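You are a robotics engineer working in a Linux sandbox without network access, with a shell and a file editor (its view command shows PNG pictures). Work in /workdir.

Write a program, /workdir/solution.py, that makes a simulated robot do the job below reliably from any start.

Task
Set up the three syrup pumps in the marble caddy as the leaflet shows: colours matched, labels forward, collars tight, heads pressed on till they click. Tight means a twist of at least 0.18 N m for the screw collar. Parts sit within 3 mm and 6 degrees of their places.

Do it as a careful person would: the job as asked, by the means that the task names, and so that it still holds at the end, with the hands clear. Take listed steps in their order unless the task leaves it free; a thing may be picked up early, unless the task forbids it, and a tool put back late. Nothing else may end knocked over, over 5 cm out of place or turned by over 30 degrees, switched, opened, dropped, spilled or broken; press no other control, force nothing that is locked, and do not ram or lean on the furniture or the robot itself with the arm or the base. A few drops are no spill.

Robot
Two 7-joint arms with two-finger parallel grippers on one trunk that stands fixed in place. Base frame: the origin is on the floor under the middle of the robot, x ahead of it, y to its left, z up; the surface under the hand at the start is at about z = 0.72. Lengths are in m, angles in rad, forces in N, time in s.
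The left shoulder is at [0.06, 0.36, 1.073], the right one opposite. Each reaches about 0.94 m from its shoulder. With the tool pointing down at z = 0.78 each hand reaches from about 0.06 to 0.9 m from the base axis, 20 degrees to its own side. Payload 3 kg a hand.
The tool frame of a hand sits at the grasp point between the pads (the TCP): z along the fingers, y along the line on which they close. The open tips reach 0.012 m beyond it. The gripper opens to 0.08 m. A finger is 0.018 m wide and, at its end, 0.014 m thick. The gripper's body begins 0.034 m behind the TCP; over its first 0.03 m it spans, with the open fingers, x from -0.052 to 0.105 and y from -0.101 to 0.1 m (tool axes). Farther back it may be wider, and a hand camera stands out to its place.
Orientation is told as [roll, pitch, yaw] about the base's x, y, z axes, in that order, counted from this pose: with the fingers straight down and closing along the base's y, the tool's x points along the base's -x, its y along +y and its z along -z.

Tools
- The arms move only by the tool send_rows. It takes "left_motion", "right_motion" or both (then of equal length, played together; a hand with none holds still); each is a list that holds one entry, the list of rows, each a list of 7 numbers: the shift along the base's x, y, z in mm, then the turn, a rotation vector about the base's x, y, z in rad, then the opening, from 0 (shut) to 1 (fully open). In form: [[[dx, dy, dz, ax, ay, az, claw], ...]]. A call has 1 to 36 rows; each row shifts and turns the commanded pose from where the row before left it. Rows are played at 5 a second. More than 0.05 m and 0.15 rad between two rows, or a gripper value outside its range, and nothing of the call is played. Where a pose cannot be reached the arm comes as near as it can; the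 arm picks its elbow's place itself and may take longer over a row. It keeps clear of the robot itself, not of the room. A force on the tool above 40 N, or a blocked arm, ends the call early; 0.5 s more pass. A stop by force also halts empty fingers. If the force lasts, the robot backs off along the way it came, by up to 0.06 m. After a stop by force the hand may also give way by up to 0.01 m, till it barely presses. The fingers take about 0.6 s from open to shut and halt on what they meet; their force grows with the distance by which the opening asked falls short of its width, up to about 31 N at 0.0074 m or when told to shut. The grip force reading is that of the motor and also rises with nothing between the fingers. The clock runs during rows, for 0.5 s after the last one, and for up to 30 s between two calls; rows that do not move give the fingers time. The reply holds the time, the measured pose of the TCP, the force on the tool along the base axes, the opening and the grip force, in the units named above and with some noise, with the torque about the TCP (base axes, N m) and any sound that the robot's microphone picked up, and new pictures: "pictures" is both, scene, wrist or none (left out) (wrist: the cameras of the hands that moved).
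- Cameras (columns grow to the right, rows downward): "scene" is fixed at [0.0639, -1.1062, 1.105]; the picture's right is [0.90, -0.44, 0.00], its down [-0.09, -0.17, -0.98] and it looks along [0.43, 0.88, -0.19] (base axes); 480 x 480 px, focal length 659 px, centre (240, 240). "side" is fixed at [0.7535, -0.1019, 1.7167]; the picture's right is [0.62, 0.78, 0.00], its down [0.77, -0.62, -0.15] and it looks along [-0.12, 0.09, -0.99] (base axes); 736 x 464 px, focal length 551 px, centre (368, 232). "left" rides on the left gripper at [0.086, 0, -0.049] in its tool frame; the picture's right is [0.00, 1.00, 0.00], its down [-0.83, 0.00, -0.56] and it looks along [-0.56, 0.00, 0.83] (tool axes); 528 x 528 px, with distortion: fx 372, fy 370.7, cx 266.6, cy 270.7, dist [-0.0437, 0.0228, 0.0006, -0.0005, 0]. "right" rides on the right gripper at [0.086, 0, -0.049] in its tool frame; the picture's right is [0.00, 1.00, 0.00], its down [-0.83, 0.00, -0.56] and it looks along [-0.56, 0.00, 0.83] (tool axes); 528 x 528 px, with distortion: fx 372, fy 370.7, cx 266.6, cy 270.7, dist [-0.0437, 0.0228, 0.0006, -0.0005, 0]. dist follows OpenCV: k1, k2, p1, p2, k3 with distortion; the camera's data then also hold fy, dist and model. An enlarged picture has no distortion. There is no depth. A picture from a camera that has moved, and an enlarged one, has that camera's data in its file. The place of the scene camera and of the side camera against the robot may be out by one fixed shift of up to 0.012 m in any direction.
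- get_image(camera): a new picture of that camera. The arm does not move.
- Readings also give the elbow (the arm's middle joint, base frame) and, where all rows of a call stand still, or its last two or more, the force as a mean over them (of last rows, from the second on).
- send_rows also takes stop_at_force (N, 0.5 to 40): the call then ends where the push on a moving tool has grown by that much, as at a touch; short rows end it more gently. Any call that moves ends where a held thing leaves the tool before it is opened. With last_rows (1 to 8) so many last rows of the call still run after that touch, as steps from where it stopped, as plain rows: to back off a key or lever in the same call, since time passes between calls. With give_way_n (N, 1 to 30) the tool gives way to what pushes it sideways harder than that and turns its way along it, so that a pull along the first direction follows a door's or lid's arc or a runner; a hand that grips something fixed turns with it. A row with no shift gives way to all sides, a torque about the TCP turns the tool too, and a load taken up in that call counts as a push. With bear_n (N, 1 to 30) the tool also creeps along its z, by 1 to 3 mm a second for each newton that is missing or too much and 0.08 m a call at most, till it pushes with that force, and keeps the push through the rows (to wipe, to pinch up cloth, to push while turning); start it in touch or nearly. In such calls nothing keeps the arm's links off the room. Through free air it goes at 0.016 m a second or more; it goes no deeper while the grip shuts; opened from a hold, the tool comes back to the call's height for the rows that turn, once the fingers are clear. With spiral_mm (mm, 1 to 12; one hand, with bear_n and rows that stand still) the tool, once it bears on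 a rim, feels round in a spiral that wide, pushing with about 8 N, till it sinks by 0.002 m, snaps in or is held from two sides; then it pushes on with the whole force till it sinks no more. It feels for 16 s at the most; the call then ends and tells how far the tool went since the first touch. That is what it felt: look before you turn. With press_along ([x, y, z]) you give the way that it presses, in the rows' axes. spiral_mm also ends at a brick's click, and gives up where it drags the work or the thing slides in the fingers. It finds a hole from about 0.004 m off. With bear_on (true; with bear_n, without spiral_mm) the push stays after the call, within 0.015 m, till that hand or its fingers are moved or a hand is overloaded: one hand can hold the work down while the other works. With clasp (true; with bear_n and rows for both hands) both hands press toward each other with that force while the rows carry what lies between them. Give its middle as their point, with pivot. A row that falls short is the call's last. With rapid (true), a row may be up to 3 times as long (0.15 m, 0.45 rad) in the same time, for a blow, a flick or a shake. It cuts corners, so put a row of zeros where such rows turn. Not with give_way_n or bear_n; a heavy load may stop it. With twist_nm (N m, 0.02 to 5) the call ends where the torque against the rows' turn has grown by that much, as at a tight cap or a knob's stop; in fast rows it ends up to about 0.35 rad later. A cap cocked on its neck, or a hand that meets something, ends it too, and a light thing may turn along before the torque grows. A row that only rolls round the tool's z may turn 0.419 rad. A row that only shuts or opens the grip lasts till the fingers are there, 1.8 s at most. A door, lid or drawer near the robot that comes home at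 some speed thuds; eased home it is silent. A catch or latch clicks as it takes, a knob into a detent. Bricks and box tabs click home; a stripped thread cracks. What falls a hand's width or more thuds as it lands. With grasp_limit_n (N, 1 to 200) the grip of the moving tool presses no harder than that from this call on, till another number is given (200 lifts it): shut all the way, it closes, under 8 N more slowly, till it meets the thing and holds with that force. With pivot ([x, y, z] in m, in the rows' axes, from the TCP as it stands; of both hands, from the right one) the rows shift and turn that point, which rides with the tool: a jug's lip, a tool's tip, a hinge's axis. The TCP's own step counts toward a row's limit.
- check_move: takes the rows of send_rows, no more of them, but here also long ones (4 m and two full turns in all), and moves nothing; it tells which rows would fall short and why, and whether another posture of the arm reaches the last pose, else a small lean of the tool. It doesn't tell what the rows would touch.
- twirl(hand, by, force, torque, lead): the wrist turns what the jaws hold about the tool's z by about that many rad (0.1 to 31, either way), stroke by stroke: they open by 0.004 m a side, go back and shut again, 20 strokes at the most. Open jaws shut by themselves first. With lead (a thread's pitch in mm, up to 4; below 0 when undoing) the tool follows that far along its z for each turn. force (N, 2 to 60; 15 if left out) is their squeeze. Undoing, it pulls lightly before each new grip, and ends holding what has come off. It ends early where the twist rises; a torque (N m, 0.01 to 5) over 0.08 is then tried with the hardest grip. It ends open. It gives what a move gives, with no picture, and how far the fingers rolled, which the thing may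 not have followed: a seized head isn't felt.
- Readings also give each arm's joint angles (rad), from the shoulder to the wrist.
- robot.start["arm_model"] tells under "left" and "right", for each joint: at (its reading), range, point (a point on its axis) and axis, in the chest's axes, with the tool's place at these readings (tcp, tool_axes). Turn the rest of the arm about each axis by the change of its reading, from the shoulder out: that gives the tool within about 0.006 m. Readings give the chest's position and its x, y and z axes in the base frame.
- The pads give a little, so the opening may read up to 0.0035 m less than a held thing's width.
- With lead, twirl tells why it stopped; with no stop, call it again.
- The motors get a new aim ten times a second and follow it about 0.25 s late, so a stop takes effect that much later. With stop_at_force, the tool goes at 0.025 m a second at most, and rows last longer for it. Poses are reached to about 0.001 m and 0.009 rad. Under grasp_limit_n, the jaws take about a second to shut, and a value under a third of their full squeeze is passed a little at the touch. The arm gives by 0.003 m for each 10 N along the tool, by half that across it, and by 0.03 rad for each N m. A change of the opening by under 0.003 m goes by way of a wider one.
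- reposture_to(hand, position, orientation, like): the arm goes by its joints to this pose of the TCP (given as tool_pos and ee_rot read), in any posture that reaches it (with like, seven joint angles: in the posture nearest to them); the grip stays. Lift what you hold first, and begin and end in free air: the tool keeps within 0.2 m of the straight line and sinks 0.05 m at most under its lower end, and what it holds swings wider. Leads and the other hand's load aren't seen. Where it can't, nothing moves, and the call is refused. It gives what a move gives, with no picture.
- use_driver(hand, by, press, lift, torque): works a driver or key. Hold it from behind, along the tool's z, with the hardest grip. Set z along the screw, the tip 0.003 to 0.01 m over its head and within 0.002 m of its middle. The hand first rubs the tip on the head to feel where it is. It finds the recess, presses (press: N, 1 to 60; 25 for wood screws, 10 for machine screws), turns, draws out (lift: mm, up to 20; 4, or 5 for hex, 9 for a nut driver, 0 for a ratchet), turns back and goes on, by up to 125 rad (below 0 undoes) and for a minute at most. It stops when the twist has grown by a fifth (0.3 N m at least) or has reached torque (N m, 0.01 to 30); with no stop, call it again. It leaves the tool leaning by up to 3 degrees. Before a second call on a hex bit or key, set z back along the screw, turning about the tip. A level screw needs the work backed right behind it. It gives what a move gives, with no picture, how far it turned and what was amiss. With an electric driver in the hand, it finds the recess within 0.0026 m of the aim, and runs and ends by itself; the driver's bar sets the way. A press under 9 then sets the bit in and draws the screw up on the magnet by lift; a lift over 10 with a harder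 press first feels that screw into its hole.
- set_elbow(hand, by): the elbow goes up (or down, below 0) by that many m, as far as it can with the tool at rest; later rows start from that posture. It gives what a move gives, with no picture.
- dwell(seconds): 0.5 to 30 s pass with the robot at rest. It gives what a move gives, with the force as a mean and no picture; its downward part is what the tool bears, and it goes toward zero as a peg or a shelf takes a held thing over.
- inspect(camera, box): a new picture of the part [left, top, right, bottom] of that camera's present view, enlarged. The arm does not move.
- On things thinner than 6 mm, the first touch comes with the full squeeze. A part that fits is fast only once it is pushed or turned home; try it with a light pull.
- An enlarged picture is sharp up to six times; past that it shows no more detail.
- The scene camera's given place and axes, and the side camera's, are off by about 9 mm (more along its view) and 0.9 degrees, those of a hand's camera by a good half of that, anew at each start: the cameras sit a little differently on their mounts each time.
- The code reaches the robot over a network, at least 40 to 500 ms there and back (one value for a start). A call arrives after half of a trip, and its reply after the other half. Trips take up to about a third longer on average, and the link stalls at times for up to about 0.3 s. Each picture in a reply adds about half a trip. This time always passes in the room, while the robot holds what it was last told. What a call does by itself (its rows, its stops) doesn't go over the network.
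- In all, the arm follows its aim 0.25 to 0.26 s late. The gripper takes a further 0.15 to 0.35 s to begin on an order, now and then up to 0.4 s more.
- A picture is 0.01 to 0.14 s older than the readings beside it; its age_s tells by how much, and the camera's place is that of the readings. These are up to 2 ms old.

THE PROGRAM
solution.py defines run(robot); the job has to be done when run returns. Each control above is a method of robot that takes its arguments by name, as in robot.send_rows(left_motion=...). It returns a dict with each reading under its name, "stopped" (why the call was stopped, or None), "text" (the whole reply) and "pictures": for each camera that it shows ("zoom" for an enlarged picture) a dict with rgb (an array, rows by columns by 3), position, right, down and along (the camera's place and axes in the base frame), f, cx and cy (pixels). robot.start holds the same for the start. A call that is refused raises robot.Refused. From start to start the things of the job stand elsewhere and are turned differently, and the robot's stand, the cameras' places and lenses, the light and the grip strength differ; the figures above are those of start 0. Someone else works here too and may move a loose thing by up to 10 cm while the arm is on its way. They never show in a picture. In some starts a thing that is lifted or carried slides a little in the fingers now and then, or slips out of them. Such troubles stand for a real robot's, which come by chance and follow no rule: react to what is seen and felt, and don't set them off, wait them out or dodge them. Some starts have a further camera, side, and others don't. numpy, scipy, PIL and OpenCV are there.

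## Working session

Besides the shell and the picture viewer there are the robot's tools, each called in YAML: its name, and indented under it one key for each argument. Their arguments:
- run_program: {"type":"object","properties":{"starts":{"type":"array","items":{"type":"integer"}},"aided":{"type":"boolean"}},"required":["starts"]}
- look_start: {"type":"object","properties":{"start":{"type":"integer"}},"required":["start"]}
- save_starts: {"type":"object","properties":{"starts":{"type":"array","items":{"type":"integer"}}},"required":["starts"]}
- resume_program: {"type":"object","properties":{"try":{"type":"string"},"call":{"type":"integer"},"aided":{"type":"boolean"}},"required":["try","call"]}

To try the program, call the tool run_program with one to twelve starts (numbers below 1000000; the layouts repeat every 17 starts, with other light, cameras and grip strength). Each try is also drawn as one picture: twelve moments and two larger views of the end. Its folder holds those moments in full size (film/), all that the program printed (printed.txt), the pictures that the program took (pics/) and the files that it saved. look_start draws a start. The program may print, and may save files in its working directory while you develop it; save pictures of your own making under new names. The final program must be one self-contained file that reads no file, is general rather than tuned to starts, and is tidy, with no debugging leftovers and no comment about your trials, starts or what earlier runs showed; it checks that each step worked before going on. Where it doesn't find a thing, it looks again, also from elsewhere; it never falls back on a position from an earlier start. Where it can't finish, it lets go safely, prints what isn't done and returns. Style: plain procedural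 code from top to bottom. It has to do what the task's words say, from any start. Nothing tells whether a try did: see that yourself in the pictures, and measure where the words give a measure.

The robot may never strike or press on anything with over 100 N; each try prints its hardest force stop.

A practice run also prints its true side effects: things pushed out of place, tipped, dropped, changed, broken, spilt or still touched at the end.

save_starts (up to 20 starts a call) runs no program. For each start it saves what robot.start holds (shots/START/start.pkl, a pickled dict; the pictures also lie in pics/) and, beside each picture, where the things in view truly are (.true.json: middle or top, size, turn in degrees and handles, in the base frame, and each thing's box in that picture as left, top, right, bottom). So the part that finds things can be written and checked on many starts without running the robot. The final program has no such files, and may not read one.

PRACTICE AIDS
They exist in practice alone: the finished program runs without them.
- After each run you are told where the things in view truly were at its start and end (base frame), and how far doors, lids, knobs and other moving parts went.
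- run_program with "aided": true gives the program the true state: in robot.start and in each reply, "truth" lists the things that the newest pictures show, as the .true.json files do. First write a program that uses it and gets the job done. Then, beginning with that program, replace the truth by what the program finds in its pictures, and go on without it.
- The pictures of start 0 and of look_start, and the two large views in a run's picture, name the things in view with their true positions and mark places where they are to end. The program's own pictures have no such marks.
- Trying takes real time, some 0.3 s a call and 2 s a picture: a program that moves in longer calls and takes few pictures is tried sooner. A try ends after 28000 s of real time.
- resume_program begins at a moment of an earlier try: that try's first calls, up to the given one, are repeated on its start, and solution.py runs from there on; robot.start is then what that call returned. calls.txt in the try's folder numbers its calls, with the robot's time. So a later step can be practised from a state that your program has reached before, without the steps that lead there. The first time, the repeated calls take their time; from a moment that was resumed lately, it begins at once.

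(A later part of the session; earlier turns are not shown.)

```bash
cd /workdir && cat src/a_*.py src/b_*.py
```

```text
import itertools
import math

import cv2
import numpy as np
from scipy import fft
from scipy.optimize import least_squares
from scipy.spatial.transform import Rotation

HANDS = ("right", "left")
SIDE = {"right": -1, "left": 1}
UP = np.array([0.0, 0.0, 1.0])
TOOL_DOWN = np.diag([-1.0, 1.0, -1.0])
STILL = [[0] * 6]
UPPER_ARM, FOREARM, WRIST_LENGTH = 0.3266, 0.3928, 0.207
CAMERA_PLACE, CAMERA_AXIS = np.array([0.086, 0.0, -0.049]), np.array([-0.56, 0.0, 0.83])
PARK = (0.36, 0.55, 1.12)
# x, y (toward the hand's own side), z, pitch, yaw (as for the right hand)
STATIONS = [(0.46, 0.29, 1.08, 0.40, 0.0), (0.46, 0.08, 1.08, 0.40, 0.0), (0.62, 0.06, 1.08, 0.20, 0.0),
            (0.67, 0.29, 1.08, 0.25, 0.0), (0.62, 0.16, 1.05, 0.15, -1.3), (0.60, 0.10, 0.99, -0.15, 0.4),
            (0.56, 0.26, 1.07, 0.20, 1.6), (0.72, 0.27, 1.07, 0.30, 1.6), (0.76, 0.08, 1.07, 0.45, 3.3),
            (0.79, 0.28, 1.07, 0.45, 3.1)]
STATION_SHIFTS = [(0, 0, 0), (-0.02, 0.02, -0.1), (-0.05, -0.03, -0.3), (0.01, 0.06, 0.1)]

S = {}


class Trouble(Exception):
    """Something is not as it should be."""


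def call(name, **arguments):
    S["reply"] = getattr(S["robot"], name)(**arguments)
    return S["reply"]


def wrap(angle):
    return (angle + np.pi) % (2 * np.pi) - np.pi


def matrix(angles):
    return Rotation.from_euler("xyz", angles).as_matrix()


def shoulder(hand):
    return np.array([0.06, 0.36 * SIDE[hand], 1.073])


def bearing(hand, position):
    away = np.asarray(position) - shoulder(hand)
    return np.arctan2(away[..., 1], away[..., 0])


def unwind(hand, position, yaw):
    middle = bearing(hand, position) - SIDE[hand] * np.pi / 4
    return middle + wrap(yaw - middle)


def tool(hand):
    position = np.array(S["reply"][hand + "_tool_pos"], float)
    angles = np.array(S["reply"][hand + "_ee_rot"], float)
    joints = S["reply"][hand + "_joint angles"]
    guess = bearing(hand, position) + SIDE[hand] * (joints[6] + joints[4] * math.cos(joints[5]))
    angles[2] = guess + wrap(angles[2] - guess)
    return position, angles


def send(hand, rows, **options):
    rows = [[float(value) for value in row] + [S["claw"][hand]] for row in rows]
    pictures = options.pop("pictures", "none")
    while True:
        reply = call("send_rows", **{hand + "_motion": [rows[:36]]}, **options,
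                     pictures=pictures if len(rows) <= 36 else "none")
        rows = rows[36:]
        if reply["stopped"] or not rows:
            return reply


def route(start, start_angles, position, angles):
    """A smooth way between two poses on which the wrist goes straight, so that it stays within reach."""
    count = math.ceil(1.5 * max(np.linalg.norm(position - start) / 0.035, np.linalg.norm(angles - start_angles) / 0.13, 0.6))
    share = np.linspace(0, 1, count + 1)[:, None]
    share = share * share * (3 - 2 * share)
    turns = Rotation.from_euler("xyz", start_angles + share * (angles - start_angles))
    lean = turns.apply(UP * WRIST_LENGTH) * [1, 1, 0]
    return start + lean[0] + share * (position + lean[-1] - start - lean[0]) - lean, turns


def move(hand, position, angles, rest=2, **options):
    points, turns = route(*tool(hand), np.array(position, float), np.array(angles, float))
    rows = np.c_[np.diff(points, axis=0) * 1000, (turns[1:] * turns[:-1].inv()).as_rotvec()]
    reply = send(hand, list(rows) + STILL * rest, **options)
    if reply["stopped"]:
        raise Trouble(reply["stopped"])
    return reply


def rise(hand, by, **options):
    position, angles = tool(hand)
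    return move(hand, position + UP * by, angles, **options)


def settle(hand, position, angles, within=0.0005):
    for _ in range(4):
        now, now_angles = tool(hand)
        if np.linalg.norm((now - position) * [1, 1, 0.5]) < within and abs(now_angles - angles).max() < 0.008:
            break
        move(hand, position, angles)


def set_jaws(hand, opening, **options):
    S["claw"][hand] = min(opening / 0.08, 1.0)
    return send(hand, STILL * 3, **options)[hand + "_gripper_width"]


def lower(hand, position, angles, force, step):
    """Goes down to a pose step by step, holding the line; tells whether it met something on the way."""
    free = S["reply"][hand + "_force"][2]
    for _ in range(60):
        now, now_angles = tool(hand)
        drop = min(now[2] - position[2], step)
        if drop < 0.0004:
            break
        shift = np.r_[0.7 * (position - now)[:2], -drop] * 1000
        turn = 0.5 * Rotation.from_matrix(matrix(angles) @ matrix(now_angles).T).as_rotvec()
        count = math.ceil(drop / 0.003)
        reply = send(hand, [np.r_[shift, turn] / count] * count, stop_at_force=force)
        if reply["stopped"] or reply[hand + "_force"][2] - free > force + 1:
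            return True
    return False


def edge_field(image):
    """Edge direction as (cos 2a, sin 2a), scaled by the edge's strength against its surroundings."""
    gx, gy = cv2.Scharr(image, cv2.CV_32F, 1, 0) / 32, cv2.Scharr(image, cv2.CV_32F, 0, 1) / 32
    mean = np.full((1, 3), 1 / 3, np.float32)
    xx, yy, xy = (cv2.transform(product, mean) for product in (gx * gx, gy * gy, gx * gy))
    scale = np.sqrt((xx + yy + 1e-7) * (cv2.GaussianBlur(xx + yy, (0, 0), 3) + 0.015 ** 2))
    return np.dstack([(xx - yy) / scale, 2 * xy / scale])


def project(view, points):
    local = (points - view["p"]) @ view["R"]
    depth = np.maximum(local[..., 2], 1e-3)
    x, y = np.clip(local[..., 0] / depth, -3, 3), np.clip(local[..., 1] / depth, -3, 3)
    k1, k2, p1, p2, k3 = view["D"].tolist()
    r2 = x * x + y * y
    gain = 1 + r2 * (k1 + r2 * (k2 + r2 * k3))
    (fx, _, cx), (_, fy, cy), _ = view["K"].tolist()
    return np.stack([fx * (x * gain + 2 * p1 * x * y + p2 * (r2 + 2 * x * x)) + cx,
                     fy * (y * gain + p1 * (r2 + 2 * y * y) + 2 * p2 * x * y) + cy], -1)


def sample(image, pixels):
    return cv2.remap(image, np.asarray(pixels, np.float32), None, cv2.INTER_LINEAR)


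def place_camera(view):
    fix = S["mount"][view["hand"]]
    view["R"] = view["R0"] @ Rotation.from_rotvec(fix[3:]).as_matrix()
    view["p"] = view["p0"] + view["R0"] @ fix[:3]


def mask_fingers(view, margin):
    mask = np.zeros(view["rgb"].shape[:2], np.uint8)
    mask[3:-3, 3:-3] = 1
    position, axes = view["tool"]
    for side in (-1, 1):
        corners = [[x * (half + margin), side * (view["width"] / 2 + y), z]
                   for z, half, thick in ((0.012 + margin, 0.009, 0.015), (-0.008, 0.0105, 0.02), (-0.034, 0.0115, 0.03))
                   for x in (-1, 1) for y in (-margin, thick + margin)]
        outline = project(view, position + np.array(corners) @ axes.T)
        cv2.fillConvexPoly(mask, cv2.convexHull(outline.astype(np.int32)), 0)
    view["mask"] = mask


def make_view(hand, reply):
    picture = reply["pictures"][hand]
    axes = np.column_stack([picture["right"], picture["down"], picture["along"]])
    point, tool_axes = np.array(reply[hand + "_tool_pos"], float), matrix(reply[hand + "_ee_rot"]) @ TOOL_DOWN
    view = {"hand": hand, "rgb": picture["rgb"], "D": np.array(picture.get("dist", np.zeros(5)), float),
            "K": np.array([[picture["f"], 0, picture["cx"]], [0, picture.get("fy", picture["f"]), picture["cy"]], [0, 0, 1]]),
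            "R0": Rotation.from_matrix(axes).as_matrix(), "p0": point + tool_axes @ CAMERA_PLACE,
            "tool": (point, tool_axes), "width": reply[hand + "_gripper_width"]}
    view["log"] = cv2.GaussianBlur(np.log(view["rgb"].astype(np.float32) + 10), (0, 0), 0.7)
    view["field"] = edge_field(view["log"])
    place_camera(view)
    mask_fingers(view, 0.001)
    return view


def look(hand):
    return make_view(hand, send(hand, STILL * 2, pictures="wrist"))


def levelled_grey(view, blur, gain):
    grey = view["log"].mean(2)
    return np.clip(128 + gain * (grey - cv2.GaussianBlur(grey, (0, 0), blur)), 0, 255).astype(np.uint8)


def ray_gaps(views, first, second, rays_first, rays_second):
    axes, places = np.array([view["R"] for view in views]), np.array([view["p"] for view in views])
    a, b = np.einsum("nij,nj->ni", axes[first], rays_first), np.einsum("nij,nj->ni", axes[second], rays_second)
    base, normal = places[second] - places[first], np.cross(a, b)
    size = (normal * normal).sum(1) + 1e-12
    along_a, along_b = (np.cross(base, b) * normal).sum(1) / size, (np.cross(base, a) * normal).sum(1) / size
    gap = (base * normal).sum(1) / np.sqrt(size) / np.hypot(along_a, along_b) * views[0]["K"][0, 0]
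    in_range = (np.minimum(along_a, along_b) > 0.1) & (np.maximum(along_a, along_b) < 1.5)
    return gap, in_range, places[first] + a * along_a[:, None]


def calibrate(views):
    """Finds how the two hand cameras really sit, so that rays to the same spots meet, and the table's height."""
    features, matches = [], []
    finder = cv2.SIFT_create(1500, contrastThreshold=0.015, enable_precise_upscale=True)
    for view in views:
        mask_fingers(view, 0.012)
        keys, looks = finder.detectAndCompute(levelled_grey(view, 25, 120), view["mask"])
        small = np.array([key.size < 12 for key in keys])
        flat = cv2.undistortPoints(np.array([key.pt for key in keys])[small, None], view["K"], view["D"])[:, 0]
        rays = np.c_[flat, np.ones(len(flat))]
        features.append((rays / np.linalg.norm(rays, axis=1)[:, None], np.sqrt(looks / looks.sum(1)[:, None])[small]))
    for i, (rays, looks) in enumerate(features):
        for j, (other_rays, other_looks) in enumerate(features[:i]):
            if np.linalg.norm(views[i]["p"] - views[j]["p"]) > 0.05:
                likeness = looks @ other_looks.T
                best, top = likeness.argmax(1), np.partition(likeness, -2, axis=1)[:, -2:]
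                good = (1 - top[:, 1] < 0.64 * (1 - top[:, 0])) & (likeness.argmax(0)[best] == np.arange(len(best)))
                matches.append(np.c_[np.tile([i, j], (good.sum(), 1)), rays[good], other_rays[best[good]]])
    matches = np.vstack(matches)

    def gaps(fix, chosen):
        S["mount"] = {"right": fix[:6], "left": fix[6:]}
        for view in views:
            place_camera(view)
        return ray_gaps(views, chosen[:, 0].astype(int), chosen[:, 1].astype(int), chosen[:, 2:5], chosen[:, 5:])

    fix, usual = np.zeros(12), np.tile([0.02] * 3 + [0.04] * 3, 2)
    for gate, softness in ((15, 3), (4, 1), (1.5, 0.3)):
        gap, in_range, _ = gaps(fix, matches)
        kept = matches[in_range & (abs(gap) < gate)]
        fix = least_squares(lambda trial: np.r_[gaps(trial, kept)[0], trial / usual], fix,
                            loss="cauchy", f_scale=softness, x_scale=0.01).x
    gap, _, points = gaps(fix, kept)
    if len(kept) < 300 or np.median(abs(gap)) > 0.5:
        raise Trouble("the hand cameras' pictures don't agree")
    heights = np.arange(S["table"] - 0.06, S["table"] + 0.06, 0.0005)
    areas = [len(np.unique(np.rint(points[abs(points[:, 2] - z) < 0.001, :2] / 0.03), axis=0)) for z in heights]
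    S["table"] = heights[np.convolve(areas, [1, 2, 3, 2, 1], "same").argmax()]
    for view in views:
        mask_fingers(view, 0.001)


def depth_map(first, second):
    """Depths from two neighbouring views, for an ideal camera at the first one's place."""
    right = second["p"] - first["p"]
    base = np.linalg.norm(right)
    down = np.cross(first["R"][:, 2], right / base)
    down /= np.linalg.norm(down)
    axes = np.column_stack([right / base, down, np.cross(right / base, down)])
    rays = np.dstack(np.meshgrid(np.arange(-264, 264) / 372, np.arange(-264, 264) / 372) + (np.ones((528, 528)),)) @ axes.T
    images, masks = [], []
    for view in (first, second):
        pixels = project(view, view["p"] + rays)
        masks.append(cv2.erode(sample(view["mask"], pixels), np.ones((15, 15), np.uint8)))
        images.append(np.pad(sample(levelled_grey(view, 12, 200), pixels), ((0, 0), (96, 0)), constant_values=128))
    matcher = cv2.StereoSGBM_create(0, 96, 5, 200, 1600, 1, 31, 12, 60, 1, cv2.STEREO_SGBM_MODE_SGBM_3WAY)
    shift = matcher.compute(*images)[:, 96:] / 16
    partner = np.dstack(np.meshgrid(np.arange(528.0), np.arange(528.0)))
    partner[..., 0] -= shift
    detail = cv2.blur(abs(cv2.Sobel(images[0][:, 96:], cv2.CV_32F, 1, 0)), (3, 3))
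    good = (shift > 8) & (masks[0] > 0) & (sample(masks[1], partner) > 0) & (detail > 12)
    return first["p"], axes, rays, np.where(good, 372 * base / np.maximum(shift, 1), np.nan)


def raised_points(views, table):
    """Points above the table that several pairs of views agree on."""
    maps, found = [depth_map(*pair) for pair in zip(views[::2], views[1::2])], []
    for origin, _, rays, depth in maps:
        points = (origin + rays * depth[..., None])[::2, ::2].reshape(-1, 3)
        points = points[(points[:, 2] > table + 0.012) & (points[:, 2] < table + 0.33) & (points[:, 0] > 0.2)]
        agree, through = np.zeros(len(points)), np.zeros(len(points))
        for other_origin, axes, _, other_depth in maps:
            local = (points - other_origin) @ axes
            pixels = np.clip(np.rint(local[:, :2] / np.maximum(local[:, 2:], 0.01) * 372 + 264), 0, 527).astype(int)
            beyond = other_depth[pixels[:, 1], pixels[:, 0]] - local[:, 2]
            agree += abs(beyond) < 0.006
            through += beyond > 0.02
        found.append(points[(agree >= 2) & (agree > through)])
    found = np.vstack(found)
    cells, counts = np.unique(np.rint(found / 0.006), axis=0, return_counts=True)
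    return cells[counts >= 3] * 0.006
```

```bash
cd /workdir && cat src/c_*.py src/e_*.py
```

```text
# A model is a table of edge points in mm, about the middle of the thing's foot, with its front toward -y:
# point, direction, the normals of the two faces that meet there, and the radius if it is a rod's outline.
def circle(z, radius, seen="always"):
    angle = np.linspace(0, 2 * np.pi, int(16 + 2 * radius), endpoint=False)
    out = np.c_[np.cos(angle), np.sin(angle), 0 * angle]
    normal = out * {"always": 0, "outside": 1, "inside": -1}[seen]
    return np.c_[out * radius + UP * z, np.cross(UP, out), normal, normal, 0 * angle]


def line(start, end, faces=((0, 0, 0), (0, 0, 0)), radius=0.0, spacing=3.5):
    start, end = np.array(start, float), np.array(end, float)
    length = np.linalg.norm(end - start)
    count = max(2, round(length / spacing))
    share = (np.arange(count)[:, None] + 0.5) / count
    return np.c_[start + share * (end - start), np.tile(np.r_[(end - start) / length, faces[0], faces[1], radius], (count, 1))]


def rod(start, end, radius, faces=((0, 0, 0), (0, 0, 0)), spacing=2):
    return np.vstack([line(start, end, faces, side * radius, spacing) for side in (-1, 1)])


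def frame(x, y, z, half_x, half_y, seen="always", corner=0):
    edges = []
    for nx, ny in ((1, 0), (0, 1), (-1, 0), (0, -1)):
        middle = np.array([x + nx * half_x, y + ny * half_y, z])
        half = np.array([-ny * (half_x - corner), nx * (half_y - corner), 0])
        normal = np.array([nx, ny, 0]) * (seen == "outside")
        edges.append(line(middle - half, middle + half, (normal, normal)))
    return np.vstack(edges)


def rounded_box(half, low, high, radius):
    edges, inner = [], half - radius
    for nx, ny in ((1, 0), (0, 1), (-1, 0), (0, -1)):
        face, turned = np.array([nx, ny, 0]), np.array([-ny, nx, 0])
        one, other = inner * (face + turned), inner * (face - turned)
        edges.append(rod(one + UP * (low + radius), one + UP * (high - radius), radius, (face, turned), 3.5))
        for z, lid in ((low + radius, -UP), (high - radius, UP)):
            edges.append(rod(one + UP * z, other + UP * z, radius, (face, lid), 3.5))
    return np.vstack(edges)


def laid_down(model):
    """A pump's model as it lies on its tip and its flange, with the tube toward -y."""
    turned = np.column_stack([model[:, i:i + 3] @ LYING.T for i in (0, 3, 6, 9)] + [model[:, 12]])
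    turned[:, :3] += LYING_TIP
    return turned


POCKETS = (-85, 0, 85)
FALLEN = "fallen pump"
LYING, LYING_TIP = matrix([-1.485, 0, 0]), np.array([0, -130, 2.6])
MODELS = {
    "caddy": np.vstack([frame(0, 0, 34, 130, 42), frame(0, 0, 0, 130, 42, "outside")]
                       + [frame(x, 0, 34, 24.1, 24.1) for x in POCKETS] + [frame(x, -33, 34, 24.7, 4.5) for x in POCKETS]),
    "bottle": np.vstack([circle(128, 12.4), circle(100, 12.6), rod((0, 0, 102), (0, 0, 126), 12.7),
                         frame(0, 0, 84, 20.75, 20.75, corner=3), rounded_box(23, 0, 100, 5)]),
    "ring": np.vstack([circle(9, 18.7), circle(9, 14.2), circle(0.3, 19, "outside"), circle(0.1, 14, "inside")]),
    "pump": np.vstack([circle(146, 4), circle(132, 7), circle(114, 12.25), rod((0, 0, 133), (0, 0, 146), 4),
                       rod((0, 0, 116), (0, 0, 132), 7), circle(112, 12.25, "outside")]),
    "collar": np.vstack([circle(19, 17), circle(18.9, 7.6), circle(1, 16.9, "outside"), rod((0, 0, 2), (0, 0, 16), 17.5)]),
    "head": np.vstack([circle(24, 11), circle(22.3, 12.9), circle(0, 10.5, "outside"), rod((0, -14, 19.4), (0, -32, 19.4), 2.9)]),
    FALLEN: laid_down(np.vstack([rod((0, 0, 2), (0, 0, 66), 2.6, spacing=3), rod((0, 0, 82), (0, 0, 108), 7.5), circle(113, 12.25, "outside"),
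                                 rod((0, 0, 117), (0, 0, 131), 7), rod((0, 0, 134), (0, 0, 145), 4), circle(132, 6.6, "outside"),
                                 circle(146, 3.6, "outside")])),
}
MOUTH = np.vstack([circle(128, 12.2), circle(128, 10.2), rod((0, 0, 112), (0, 0, 126), 12.7)])
NEAR_PUMP = np.vstack([circle(146, 3.4), circle(132, 6.4), circle(114, 11.65), circle(132, 4, "outside"), circle(114, 7, "outside"),
                       rod((0, 0, 133), (0, 0, 145), 4), rod((0, 0, 116), (0, 0, 131), 7)])
LIFTED_PUMP = np.vstack([circle(114, 11.8, "outside"), rod((0, 0, 116), (0, 0, 131), 7), rod((0, 0, 82), (0, 0, 104), 7.5, spacing=3),
                         circle(79.6, 7.6, "outside"), rod((0, 0, 2), (0, 0, 66), 2.6, spacing=4), circle(0.6, 2.5, "outside")])
# The room that each thing takes: outlines at their heights, solid from there down to the height given.
SOLIDS = {
    "caddy": [(frame(0, 0, 34, 131, 43), 0)],
    "bottle": [(frame(0, 0, 100, 23, 23), 0), (circle(128, 12.7), 100)],
    "ring": [(circle(9, 19), 0)],
    "pump": [(circle(112, 3), 0), (circle(114, 12.3), 100), (circle(132, 7.5), 78), (circle(146, 4), 132)],
    "collar": [(circle(19, 17.5), 0)],
    "head": [(circle(24, 13), 0), (frame(0, -24, 23, 3, 15), 13)],
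    FALLEN: [(frame(0, -95, 12, 3, 35), 0), (frame(0, -22, 21, 7.5, 38), 0), (frame(0, -17, 25, 12.3, 2), 0)],
}


def model_of(thing, views):
    """The model that suits: only the mouth of a bottle in the caddy, and a pump with its chamfers from near by."""
    if thing["kind"] == "bottle" and thing["pocket"] is not None:
        return MOUTH
    return NEAR_PUMP if thing["kind"] == "pump" and len(views) < 4 else MODELS[thing["kind"]]


def solids(thing):
    return [thing["p"] + np.vstack([top[:, :3], top[:, :3] * [1, 1, 0] + UP * low]) @ thing["R"].T / 1000
            for top, low in SOLIDS[thing["kind"]]]


def heading(axes):
    return math.atan2(axes[1, 0] - axes[0, 1], axes[0, 0] + axes[1, 1])


def spin(yaw):
    return matrix([0, 0, yaw])


def edge_pixels(model, position, axes, view):
    """The model's edge points that a view can show: in space, in the picture, and their normals in the picture."""
    points, along = position + model[:, :3] @ axes.T / 1000, model[:, 3:6] @ axes.T
    sight = view["p"] - points
    sight /= np.linalg.norm(sight, axis=1)[:, None]
    across = np.cross(along, sight)
    length = np.linalg.norm(across, axis=1)
    outward = across / (length[:, None] + 1e-9) * np.sign(model[:, 12:])
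    points = points + outward * abs(model[:, 12:]) / 1000
    one, other = model[:, 6:9] @ axes.T, model[:, 9:12] @ axes.T
    facing = np.where(model[:, 12] == 0, np.maximum((one * sight).sum(1), (other * sight).sum(1)) > 0.15,
                      np.minimum((one * outward).sum(1), (other * outward).sum(1)) > -0.05)
    pixels = project(view, points)
    shown = (facing | ~model[:, 6:12].any(1)) & (length > 0.3) & (sample(view["mask"], pixels[None])[0] > 0)
    points, pixels = points[shown], pixels[shown]
    step = project(view, points + along[shown] * 1e-4) - pixels
    return points, pixels, np.c_[-step[:, 1], step[:, 0]] / np.linalg.norm(step, axis=1)[:, None]


def edge_profiles(view, pixels, normals, offsets):
    field = sample(view["field"], pixels[:, None] + normals[:, None] * offsets[:, None])
    return (field[..., 0] * (normals[:, :1] ** 2 - normals[:, 1:] ** 2) + field[..., 1] * 2 * normals[:, :1] * normals[:, 1:])


def match(model, position, axes, views):
    """How well the model's edges lie on edges of the views: near 0 for chance, about 1 for a clear thing."""
    total, count = 0.0, 0
    for view in views:
        _, pixels, normals = edge_pixels(model, position, axes, view)
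        if len(pixels):
            total += edge_profiles(view, pixels, normals, np.array([-0.7, 0, 0.7])).max(1).sum()
            count += len(pixels)
    return total / (count + 0.1 * len(model))


def fit(model, position, axes, views, spread, centre=None, basis=np.eye(3)):
    """Shifts and turns the model onto the views' edges; spread: how far off it may be along and about the basis."""
    spread, rounds = np.array(spread, float), 4
    random, offsets = np.random.default_rng(0), np.arange(-40, 40.1, 0.5)
    pivot = np.zeros(3) if centre is None else axes.T @ (centre - position)
    moved = np.zeros(6)
    for stage in range(rounds):
        centre, slopes, profiles = position + axes @ pivot, [], []
        for view in views:
            points, pixels, normals = edge_pixels(model, position, axes, view)
            if len(points):
                pull = np.column_stack([((project(view, points + e * 1e-5) - pixels) * normals).sum(1) / 1e-5 for e in np.eye(3)])
                slopes.append(np.c_[pull @ basis, np.cross(points - centre, pull) @ basis] * spread)
                profiles.append(edge_profiles(view, pixels, normals, offsets))
        if not slopes:
            break
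        slopes, profiles = np.vstack(slopes).astype(np.float32), np.vstack(profiles).astype(np.float32)
        starts = np.arange(len(slopes)) * len(offsets) + len(offsets) // 2
        mean, shape = np.zeros(6), np.eye(6) * 0.4 ** stage
        for _ in range(7):
            trials = mean + random.standard_normal((60 + 25 * np.count_nonzero(spread) ** 2, 6)) @ shape
            blur = np.clip(0.5 * np.median(np.linalg.norm(slopes @ shape.T, axis=1)), 0.8, 6)
            smooth = cv2.GaussianBlur(profiles, (0, 1), blur).ravel()
            shifts = np.clip(np.rint(2 * (trials.astype(np.float32) @ slopes.T)), -80, 80).astype(np.int32)
            scores = smooth[starts + shifts].mean(1) - 0.004 * ((trials + moved) ** 2 * (spread > 0)).sum(1)
            best = trials[np.argsort(scores)[-len(trials) // 10:]]
            shape = np.linalg.cholesky(0.8 * np.cov(best.T) + 0.2 * shape.T @ shape).T
            mean = best.mean(0)
        moved += mean
        axes = Rotation.from_rotvec(basis @ (mean * spread)[3:]).as_matrix() @ axes
        position = centre + basis @ (mean * spread)[:3] - axes @ pivot
    return position, axes, match(model, position, axes, views)


def plane_field(views, z, xs, ys):
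    """The edges that all views agree on at one height, as seen from above."""
    grid = np.stack(np.meshgrid(xs[::4], ys[::4]) + (np.full((len(ys) // 4, len(xs) // 4), z),), -1)
    grid[..., :2] += 1.5 * (xs[1] - xs[0])
    total, count = 0, 0
    for view in views:
        pixels = cv2.resize(project(view, grid).astype(np.float32), (len(xs), len(ys)))
        shown = cv2.erode(sample(view["mask"], pixels), np.ones((5, 5), np.uint8))
        total = total + edge_field(sample(view["log"], pixels)) * shown[..., None]
        count = count + shown.astype(np.float32)
    return total / (count[..., None] + 0.1 * len(views))


def candidates(kind, views, z, box, number):
    """The likeliest places and turns of an upright thing with its foot at height z within the box."""
    model, step = MODELS[kind], 0.002 if kind in ("caddy", FALLEN) else 0.001
    level = model[(abs(model[:, 5]) < 0.1) & ~model[:, 6:12].any(1)].copy()
    level[:, 2] = np.where(level[:, 5] == 0, level[:, 2], 3 * np.rint(level[:, 2] / 3))
    level[:, :3] += np.cross(level[:, 3:6], UP) * level[:, 12:]
    half = int(np.linalg.norm(level[:, :2], axis=1).max() / 1000 / step) + 3
    xs, ys = (low + step * (np.arange(int((high - low) / step + 2 * half) // 4 * 4) - half) for low, high in (box[:2], box[2:]))
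    size = (fft.next_fast_len(len(ys)), fft.next_fast_len(len(xs)))
    spectra = {height: fft.fft2(cv2.GaussianBlur(plane_field(views, z + height / 1000, xs, ys), (0, 0), 0.9)
                                .view(np.complex64)[..., 0], size) for height in set(level[:, 2])}
    yaws = np.radians(np.arange(*{"caddy": (0, 360, 2), FALLEN: (0, 360, 2), "bottle": (0, 90, 6), "head": (0, 360, 8)}.get(kind, (1,))))
    best, best_yaw = np.full((len(ys), len(xs)), -9.0), np.zeros((len(ys), len(xs)))
    for yaw in yaws:
        product = 0
        for height, spectrum in spectra.items():
            edges, kernel = level[level[:, 2] == height], np.zeros(size, np.complex64)
            columns, rows = np.rint((edges[:, :3] @ spin(yaw).T)[:, :2] / 1000 / step).astype(int).T
            np.add.at(kernel, (-rows, -columns), -np.exp(-2j * (np.arctan2(edges[:, 4], edges[:, 3]) + yaw)) / len(level))
            product = product + spectrum * fft.fft2(kernel)
        score = fft.ifft2(product).real[:len(ys), :len(xs)]
        best_yaw[score > best] = yaw
        best = np.maximum(best, score)
    best, found = np.ascontiguousarray(best[half:-half, half:-half]), []
    for _ in range(number):
        row, column = np.unravel_index(best.argmax(), best.shape)
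        found.append((np.array([xs[column + half], ys[row + half], z]), spin(best_yaw[row + half, column + half]), best.max()))
        cv2.circle(best, (int(column), int(row)), 12, -9, -1)
    return found


def tints(points, normal, position, axes, views):
    """The log colour of a patch of the thing in each view, or nan where the view doesn't show it."""
    points, result = position + np.asarray(points) @ axes.T / 1000, np.full((len(views), 3), np.nan)
    for row, view in zip(result, views):
        pixels, sight = project(view, points)[None], view["p"] - points.mean(0)
        if sample(view["mask"], pixels).all() and sight @ axes @ normal > 0.25 * np.linalg.norm(sight):
            row[:] = np.median(sample(view["log"], pixels)[0], 0)
    return result


def patch(xs, ys, zs):
    return np.stack(np.meshgrid(xs, ys, zs), -1).reshape(-1, 3)


def masked(view, things):
    """The view without the parts of it that these things cover."""
    mask = view["mask"].copy()
    for thing in things:
        for points in solids(thing):
            if ((points - view["p"]) @ view["R"][:, 2]).min() > 0.01:
                cv2.fillConvexPoly(mask, cv2.convexHull(project(view, points).astype(np.int32)), 0)
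    return dict(view, mask=mask)


AREA = (0.24, 1.0, -0.55, 0.5)
RACK_FLOOR = 0.008
FOUND = {"caddy": 0.6, "bottle": 0.6, "pump": 0.65, "collar": 0.92, "ring": 0.68, "head": 0.62, FALLEN: 0.85}
PRESENT = 0.45


def survey():
    """Takes a pair of pictures at each station with each hand; the stations are shifted from one survey to the next."""
    views, (ahead, aside, turn) = [], STATION_SHIFTS[S["surveys"] % len(STATION_SHIFTS)]
    S["surveys"] += 1
    for hand in HANDS:
        S["claw"][hand] = 1.0
        for (x, y, z, pitch, yaw), shift in itertools.product(STATIONS, (-0.015, 0.015)):
            angles = np.array([0, pitch, -SIDE[hand] * (yaw + turn)])
            position = np.array([x + ahead, (y + aside) * SIDE[hand], z]) + matrix(angles)[:, 1] * shift
            go = move if S["hand"] == hand else travel
            views.append(make_view(hand, go(hand, position, angles, rest=3, pictures="wrist")))
    return views


def clear_views(thing, views):
    """The views without what stands between the camera and this thing."""
    def hides(other, view):
        if other["kind"] == "caddy" or (other["pocket"] is not None and other["pocket"] == thing["pocket"]):
            return False
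        nearer = np.linalg.norm((other["p"] - view["p"])[:2]) < np.linalg.norm((thing["p"] - view["p"])[:2])
        return nearer or thing["kind"] == "caddy"
    return [masked(view, [other for other in others(thing) if hides(other, view)]) for view in views]


def refit(thing, views, reach, lift=0.0):
    """Fits an upright thing anew, within about this reach sideways and this lift; gives its pose and score."""
    model, views = model_of(thing, views), clear_views(thing, views)
    turn = 0 if model is MOUTH else {"caddy": 6, "bottle": 20, "head": 35, FALLEN: 12}.get(thing["kind"], 0) * reach
    fits = [fit(model, thing["p"], spin(heading(thing["R"])), views, [reach * share, reach * share, lift, 0, 0, turn]) for share in (0.4, 1)]
    return max(fits, key=lambda found: found[2])


def confirm(thing, views, reach):
    """Brings a thing's pose up to date from close views."""
    position, axes, score = refit(thing, views, reach)
    last = match(model_of(thing, views), position, axes, clear_views(thing, views[-1:]))
    note("  confirm", name(thing), "%.2f %.2f" % (score, last), position, "shift", (position - thing["p"]) * 1000, "%.1f" % np.degrees(wrap(heading(axes) - heading(thing["R"]))), keep=(thing["kind"], position, axes, views[-1]))
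    if min(score, last) < PRESENT:
        raise Trouble(name(thing) + " isn't where it was")
    thing.update(p=position, R=axes)


def new_thing(kind, position, axes, pocket=None):
    return {"kind": kind, "p": position, "R": axes, "pocket": pocket, "colour": None, "moves": 0, "fast": False}


def find(kind, number, views):
    """Adds the likeliest things of a kind that stand where nothing known does; gives how many are still missing."""
    def vacant(position):
        return height_map(S["things"], clutter=False)[cells(position)] == 0

    z, fits = S["table"] + (RACK_FLOOR if kind == "pump" else 0), []
    for position, axes, _ in candidates(kind, views, z, AREA, 3 if kind == "caddy" else 10):
        if vacant(position):
            position, axes, score = refit(new_thing(kind, position, axes), views, 0.003, 0.001)
            fits.append((score, new_thing(kind, np.r_[position[:2], z], axes)))
    note("  find", kind, np.array(sorted((score for score, _ in fits), reverse=True)))
    for score, thing in sorted(fits, key=lambda pair: -pair[0]):
        if score > FOUND[kind] and len(loose(kind)) < number and vacant(thing["p"]):
            S["things"].append(thing)
    return number - len(loose(kind))


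def find_in_place(kind, views):
    """Adds a dropped part that has fallen into an empty place; tells whether there is one."""
    for pocket in empty_pockets(kind):
        thing = new_thing(kind, over(kind, pocket, REST[kind]), S["caddy"]["R"], pocket)
        note("  in place", kind, pocket, "%.2f" % refit(thing, views, 0.002, 0.001)[2])
        if support(kind, pocket) and refit(thing, views, 0.002, 0.001)[2] > FOUND[kind]:
            S["things"].append(thing)
            return True
    return False


def middle_of(values, otherwise):
    values = values[np.isfinite(values)]
    return np.median(values) if len(values) else otherwise


def shade(inside, around):
    """How light and warm a colour is against its surroundings, and how far its hue is from yellow toward red."""
    if np.isnan(inside).all():
        raise Trouble("a colour is not to be seen")
    red, green, blue = inside.T
    return (middle_of(red - blue, 0) + 2 * middle_of(red - around[:, 0], 0),
            math.atan2(middle_of(red - green, 0), middle_of(green - blue, 0)))


def ring_shade(ring, views):
    views = clear_views(ring, views)
    return shade(*(tints(circle(z, radius)[:, :3], UP, ring["p"], ring["R"], views) for z, radius in ((9, 16.5), (0, 30))))


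def sort_colours(shades, colours):
    """Shares out the colours: chocolate is the darkest, and of the others vanilla is the yellower."""
    left, result = list(range(len(shades))), [1] * len(shades)
    note("  shades", np.array(shades).ravel())
    for colour, measure in ((0, 0), (2, 1)):
        if colour in colours:
            chosen = min(left, key=lambda i: shades[i][measure])
            result[chosen] = colour
            left.remove(chosen)
    return result


def pocket_colours(views):
    caddy = S["caddy"]
    views, strip = clear_views(caddy, views), np.linspace(-18, 18, 7)
    return sort_colours([shade(*(tints(patch(x + strip, [y], [34]), UP, caddy["p"], caddy["R"], views) for y in (-33, 33)))
                         for x in POCKETS], range(3))


def view_from(point, outward):
    """Takes a picture of a point from above and from the given side."""
    position = np.r_[(point + 0.05 * outward)[:2], S["table"] + 0.22]
    pitches, yaws = (grid.ravel() for grid in np.meshgrid(PITCHES, YAWS))
    axes = Rotation.from_euler("xyz", np.c_[0 * yaws, pitches, yaws]).as_matrix() @ TOOL_DOWN
    sight = position + axes @ CAMERA_PLACE - point
    sight /= np.linalg.norm(sight, axis=1)[:, None]
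    awkward = (pitches / 0.4) ** 2 - 12 * sight @ outward + 30 * (1 + (sight * (axes @ CAMERA_AXIS)).sum(1))
    maps = obstacles(others())
    costs = np.array([pose_costs(hand, position + 0 * sight, pitches, yaws, 0.08, maps) + awkward + (hand != S["hand"]) for hand in HANDS])
    h, best = np.unravel_index(costs.argmin(), costs.shape)
    if costs.min() == np.inf:
        return []
    hand = HANDS[h]
    return [make_view(hand, travel(hand, position, [0, pitches[best], unwind(hand, position, yaws[best])], rest=3, pictures="wrist"))]


def label_tints(bottle, face, views):
    """The colours of a face where a label has its lower white, its upper white and its coloured band."""
    return [tints(patch(np.linspace(-15, 15, 7), [-23.2], heights), [0, -1, 0], bottle["p"], bottle["R"] @ spin(face * np.pi / 2), views)
            for heights in ([44, 47, 53], [64, 65, 66], [71, 72, 73])]


def label_signs(bottle, views):
    """For each face, from the front on, the step in blue from white to band; nan where it isn't seen."""
    faces = [label_tints(bottle, face, views) for face in range(4)]
    return np.array([middle_of((white - band - 0.4 * np.maximum(low - white, 0))[:, 2], np.nan) for low, white, band in faces])


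def read_label(bottle, views):
    """Makes the face with the label the bottle's front, looking at doubtful faces from close by; gives the band's shade."""
    views = clear_views(bottle, views)
    signs = np.nan_to_num(label_signs(bottle, views), nan=0.1)
    for face in np.argsort(-signs):
        note("  label", signs)
        second, best = np.sort(signs)[-2:]
        if best > 0.27 and best - second > 0.2:
            break
        outward = -(bottle["R"] @ spin(face * np.pi / 2))[:, 1]
        close = clear_views(bottle, view_from(bottle["p"] + UP * 0.065 + outward * 0.023, outward))
        new_signs = label_signs(bottle, close)
        signs, views = np.where(np.isfinite(new_signs), new_signs, signs), views + close
    bottle["R"] = bottle["R"] @ spin(signs.argmax() * np.pi / 2)
    low, _, band = label_tints(bottle, 0, views)
    red, green, blue = (band - low).T
    return middle_of(red, -0.35), math.atan2(middle_of(red - green, 0.1), middle_of(green - blue, 0.3))


def check_stacks(stacked, old_caddy, views):
    """Takes the parts already fitted along with the caddy, and forgets those that are no longer on their stack."""
    turn = S["caddy"]["R"] @ old_caddy["R"].T
    shifted = np.linalg.norm(S["caddy"]["p"] - old_caddy["p"]) + 0.1 * abs(heading(turn)) > 0.003
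    for thing in stacked:
        if shifted:
            thing.update(p=S["caddy"]["p"] + turn @ (thing["p"] - old_caddy["p"]), R=turn @ thing["R"])
    S["things"] += stacked
    for pocket in range(3):
        for thing in filter(None, [placed(kind, pocket) for kind in STEPS[::-1]]):
            score = refit(thing, views, 0.002, 0.002)[2]
            note("  stack", name(thing), "%.2f" % score)
            if score > PRESENT:
                break
            S["things"] = others(thing)


def find_parts(views):
    stacked, old_caddy = [thing for thing in S["things"] if thing["pocket"] is not None], S["caddy"]
    S["things"] = []
    if find("caddy", 1, views[::2]):
        raise Trouble("the caddy is not to be seen")
    S["caddy"] = S["things"][0]
    if stacked and S["caddy"]["R"][:, 0] @ old_caddy["R"][:, 0] < 0:
        S["caddy"]["R"] = S["caddy"]["R"] @ spin(np.pi)
    if S["extent"] is None:
        S["table"] = refit(S["caddy"], views, 0.001, 0.002)[0][2]
        S["caddy"]["p"][2] = S["table"]
        S["colours"] = pocket_colours(views)
    check_stacks(stacked, old_caddy or S["caddy"], views[::2])
    for kind in ("bottle", "pump", "collar", "ring", "head"):
        missing = len(empty_pockets(kind)) and find(kind, len(empty_pockets(kind)), views[::2])
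        if missing and kind == "pump":
            missing = find(FALLEN, missing, views[::2])
        if missing > 1 or (missing and not find_in_place(kind, views[::2])):
            raise Trouble("a %s is not to be seen" % kind)


def take_stock():
    """Looks the table over from many sides and finds the caddy, every part and whatever else stands about."""
    views = survey()
    if S["extent"] is None:
        calibrate(views)
    known = {"things": S["things"], "caddy": S["caddy"]}
    try:
        find_parts(views)
    except Trouble:
        S.update(known)
        raise
    points, top = raised_points(views, S["table"]), height_map(S["things"], clutter=False)
    fringe = np.where(widened(top, 0.03)[cells(points)] > 0, S["table"] + 0.025, 0)
    S["clutter"] = points[points[:, 2] > np.maximum(widened(top, 0.016)[cells(points)] + 0.012, fringe)]
    if S["extent"] is None:
        places = np.array([thing["p"][:2] for thing in S["things"]])
        S["extent"] = places.min(0), places.max(0)
    for kind, measure in (("ring", ring_shade), ("bottle", read_label)):
        shades = [measure(thing, views) for thing in loose(kind)]
        for thing, colour in zip(loose(kind), sort_colours(shades, [S["colours"][pocket] for pocket in empty_pockets(kind)])):
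            thing["colour"] = colour
    note("stock", "table %.4f" % S["table"], S["colours"], *("\n   %s %s %.0f" % (name(thing), thing["p"] * 1000, np.degrees(heading(thing["R"]))) for thing in S["things"]))
```

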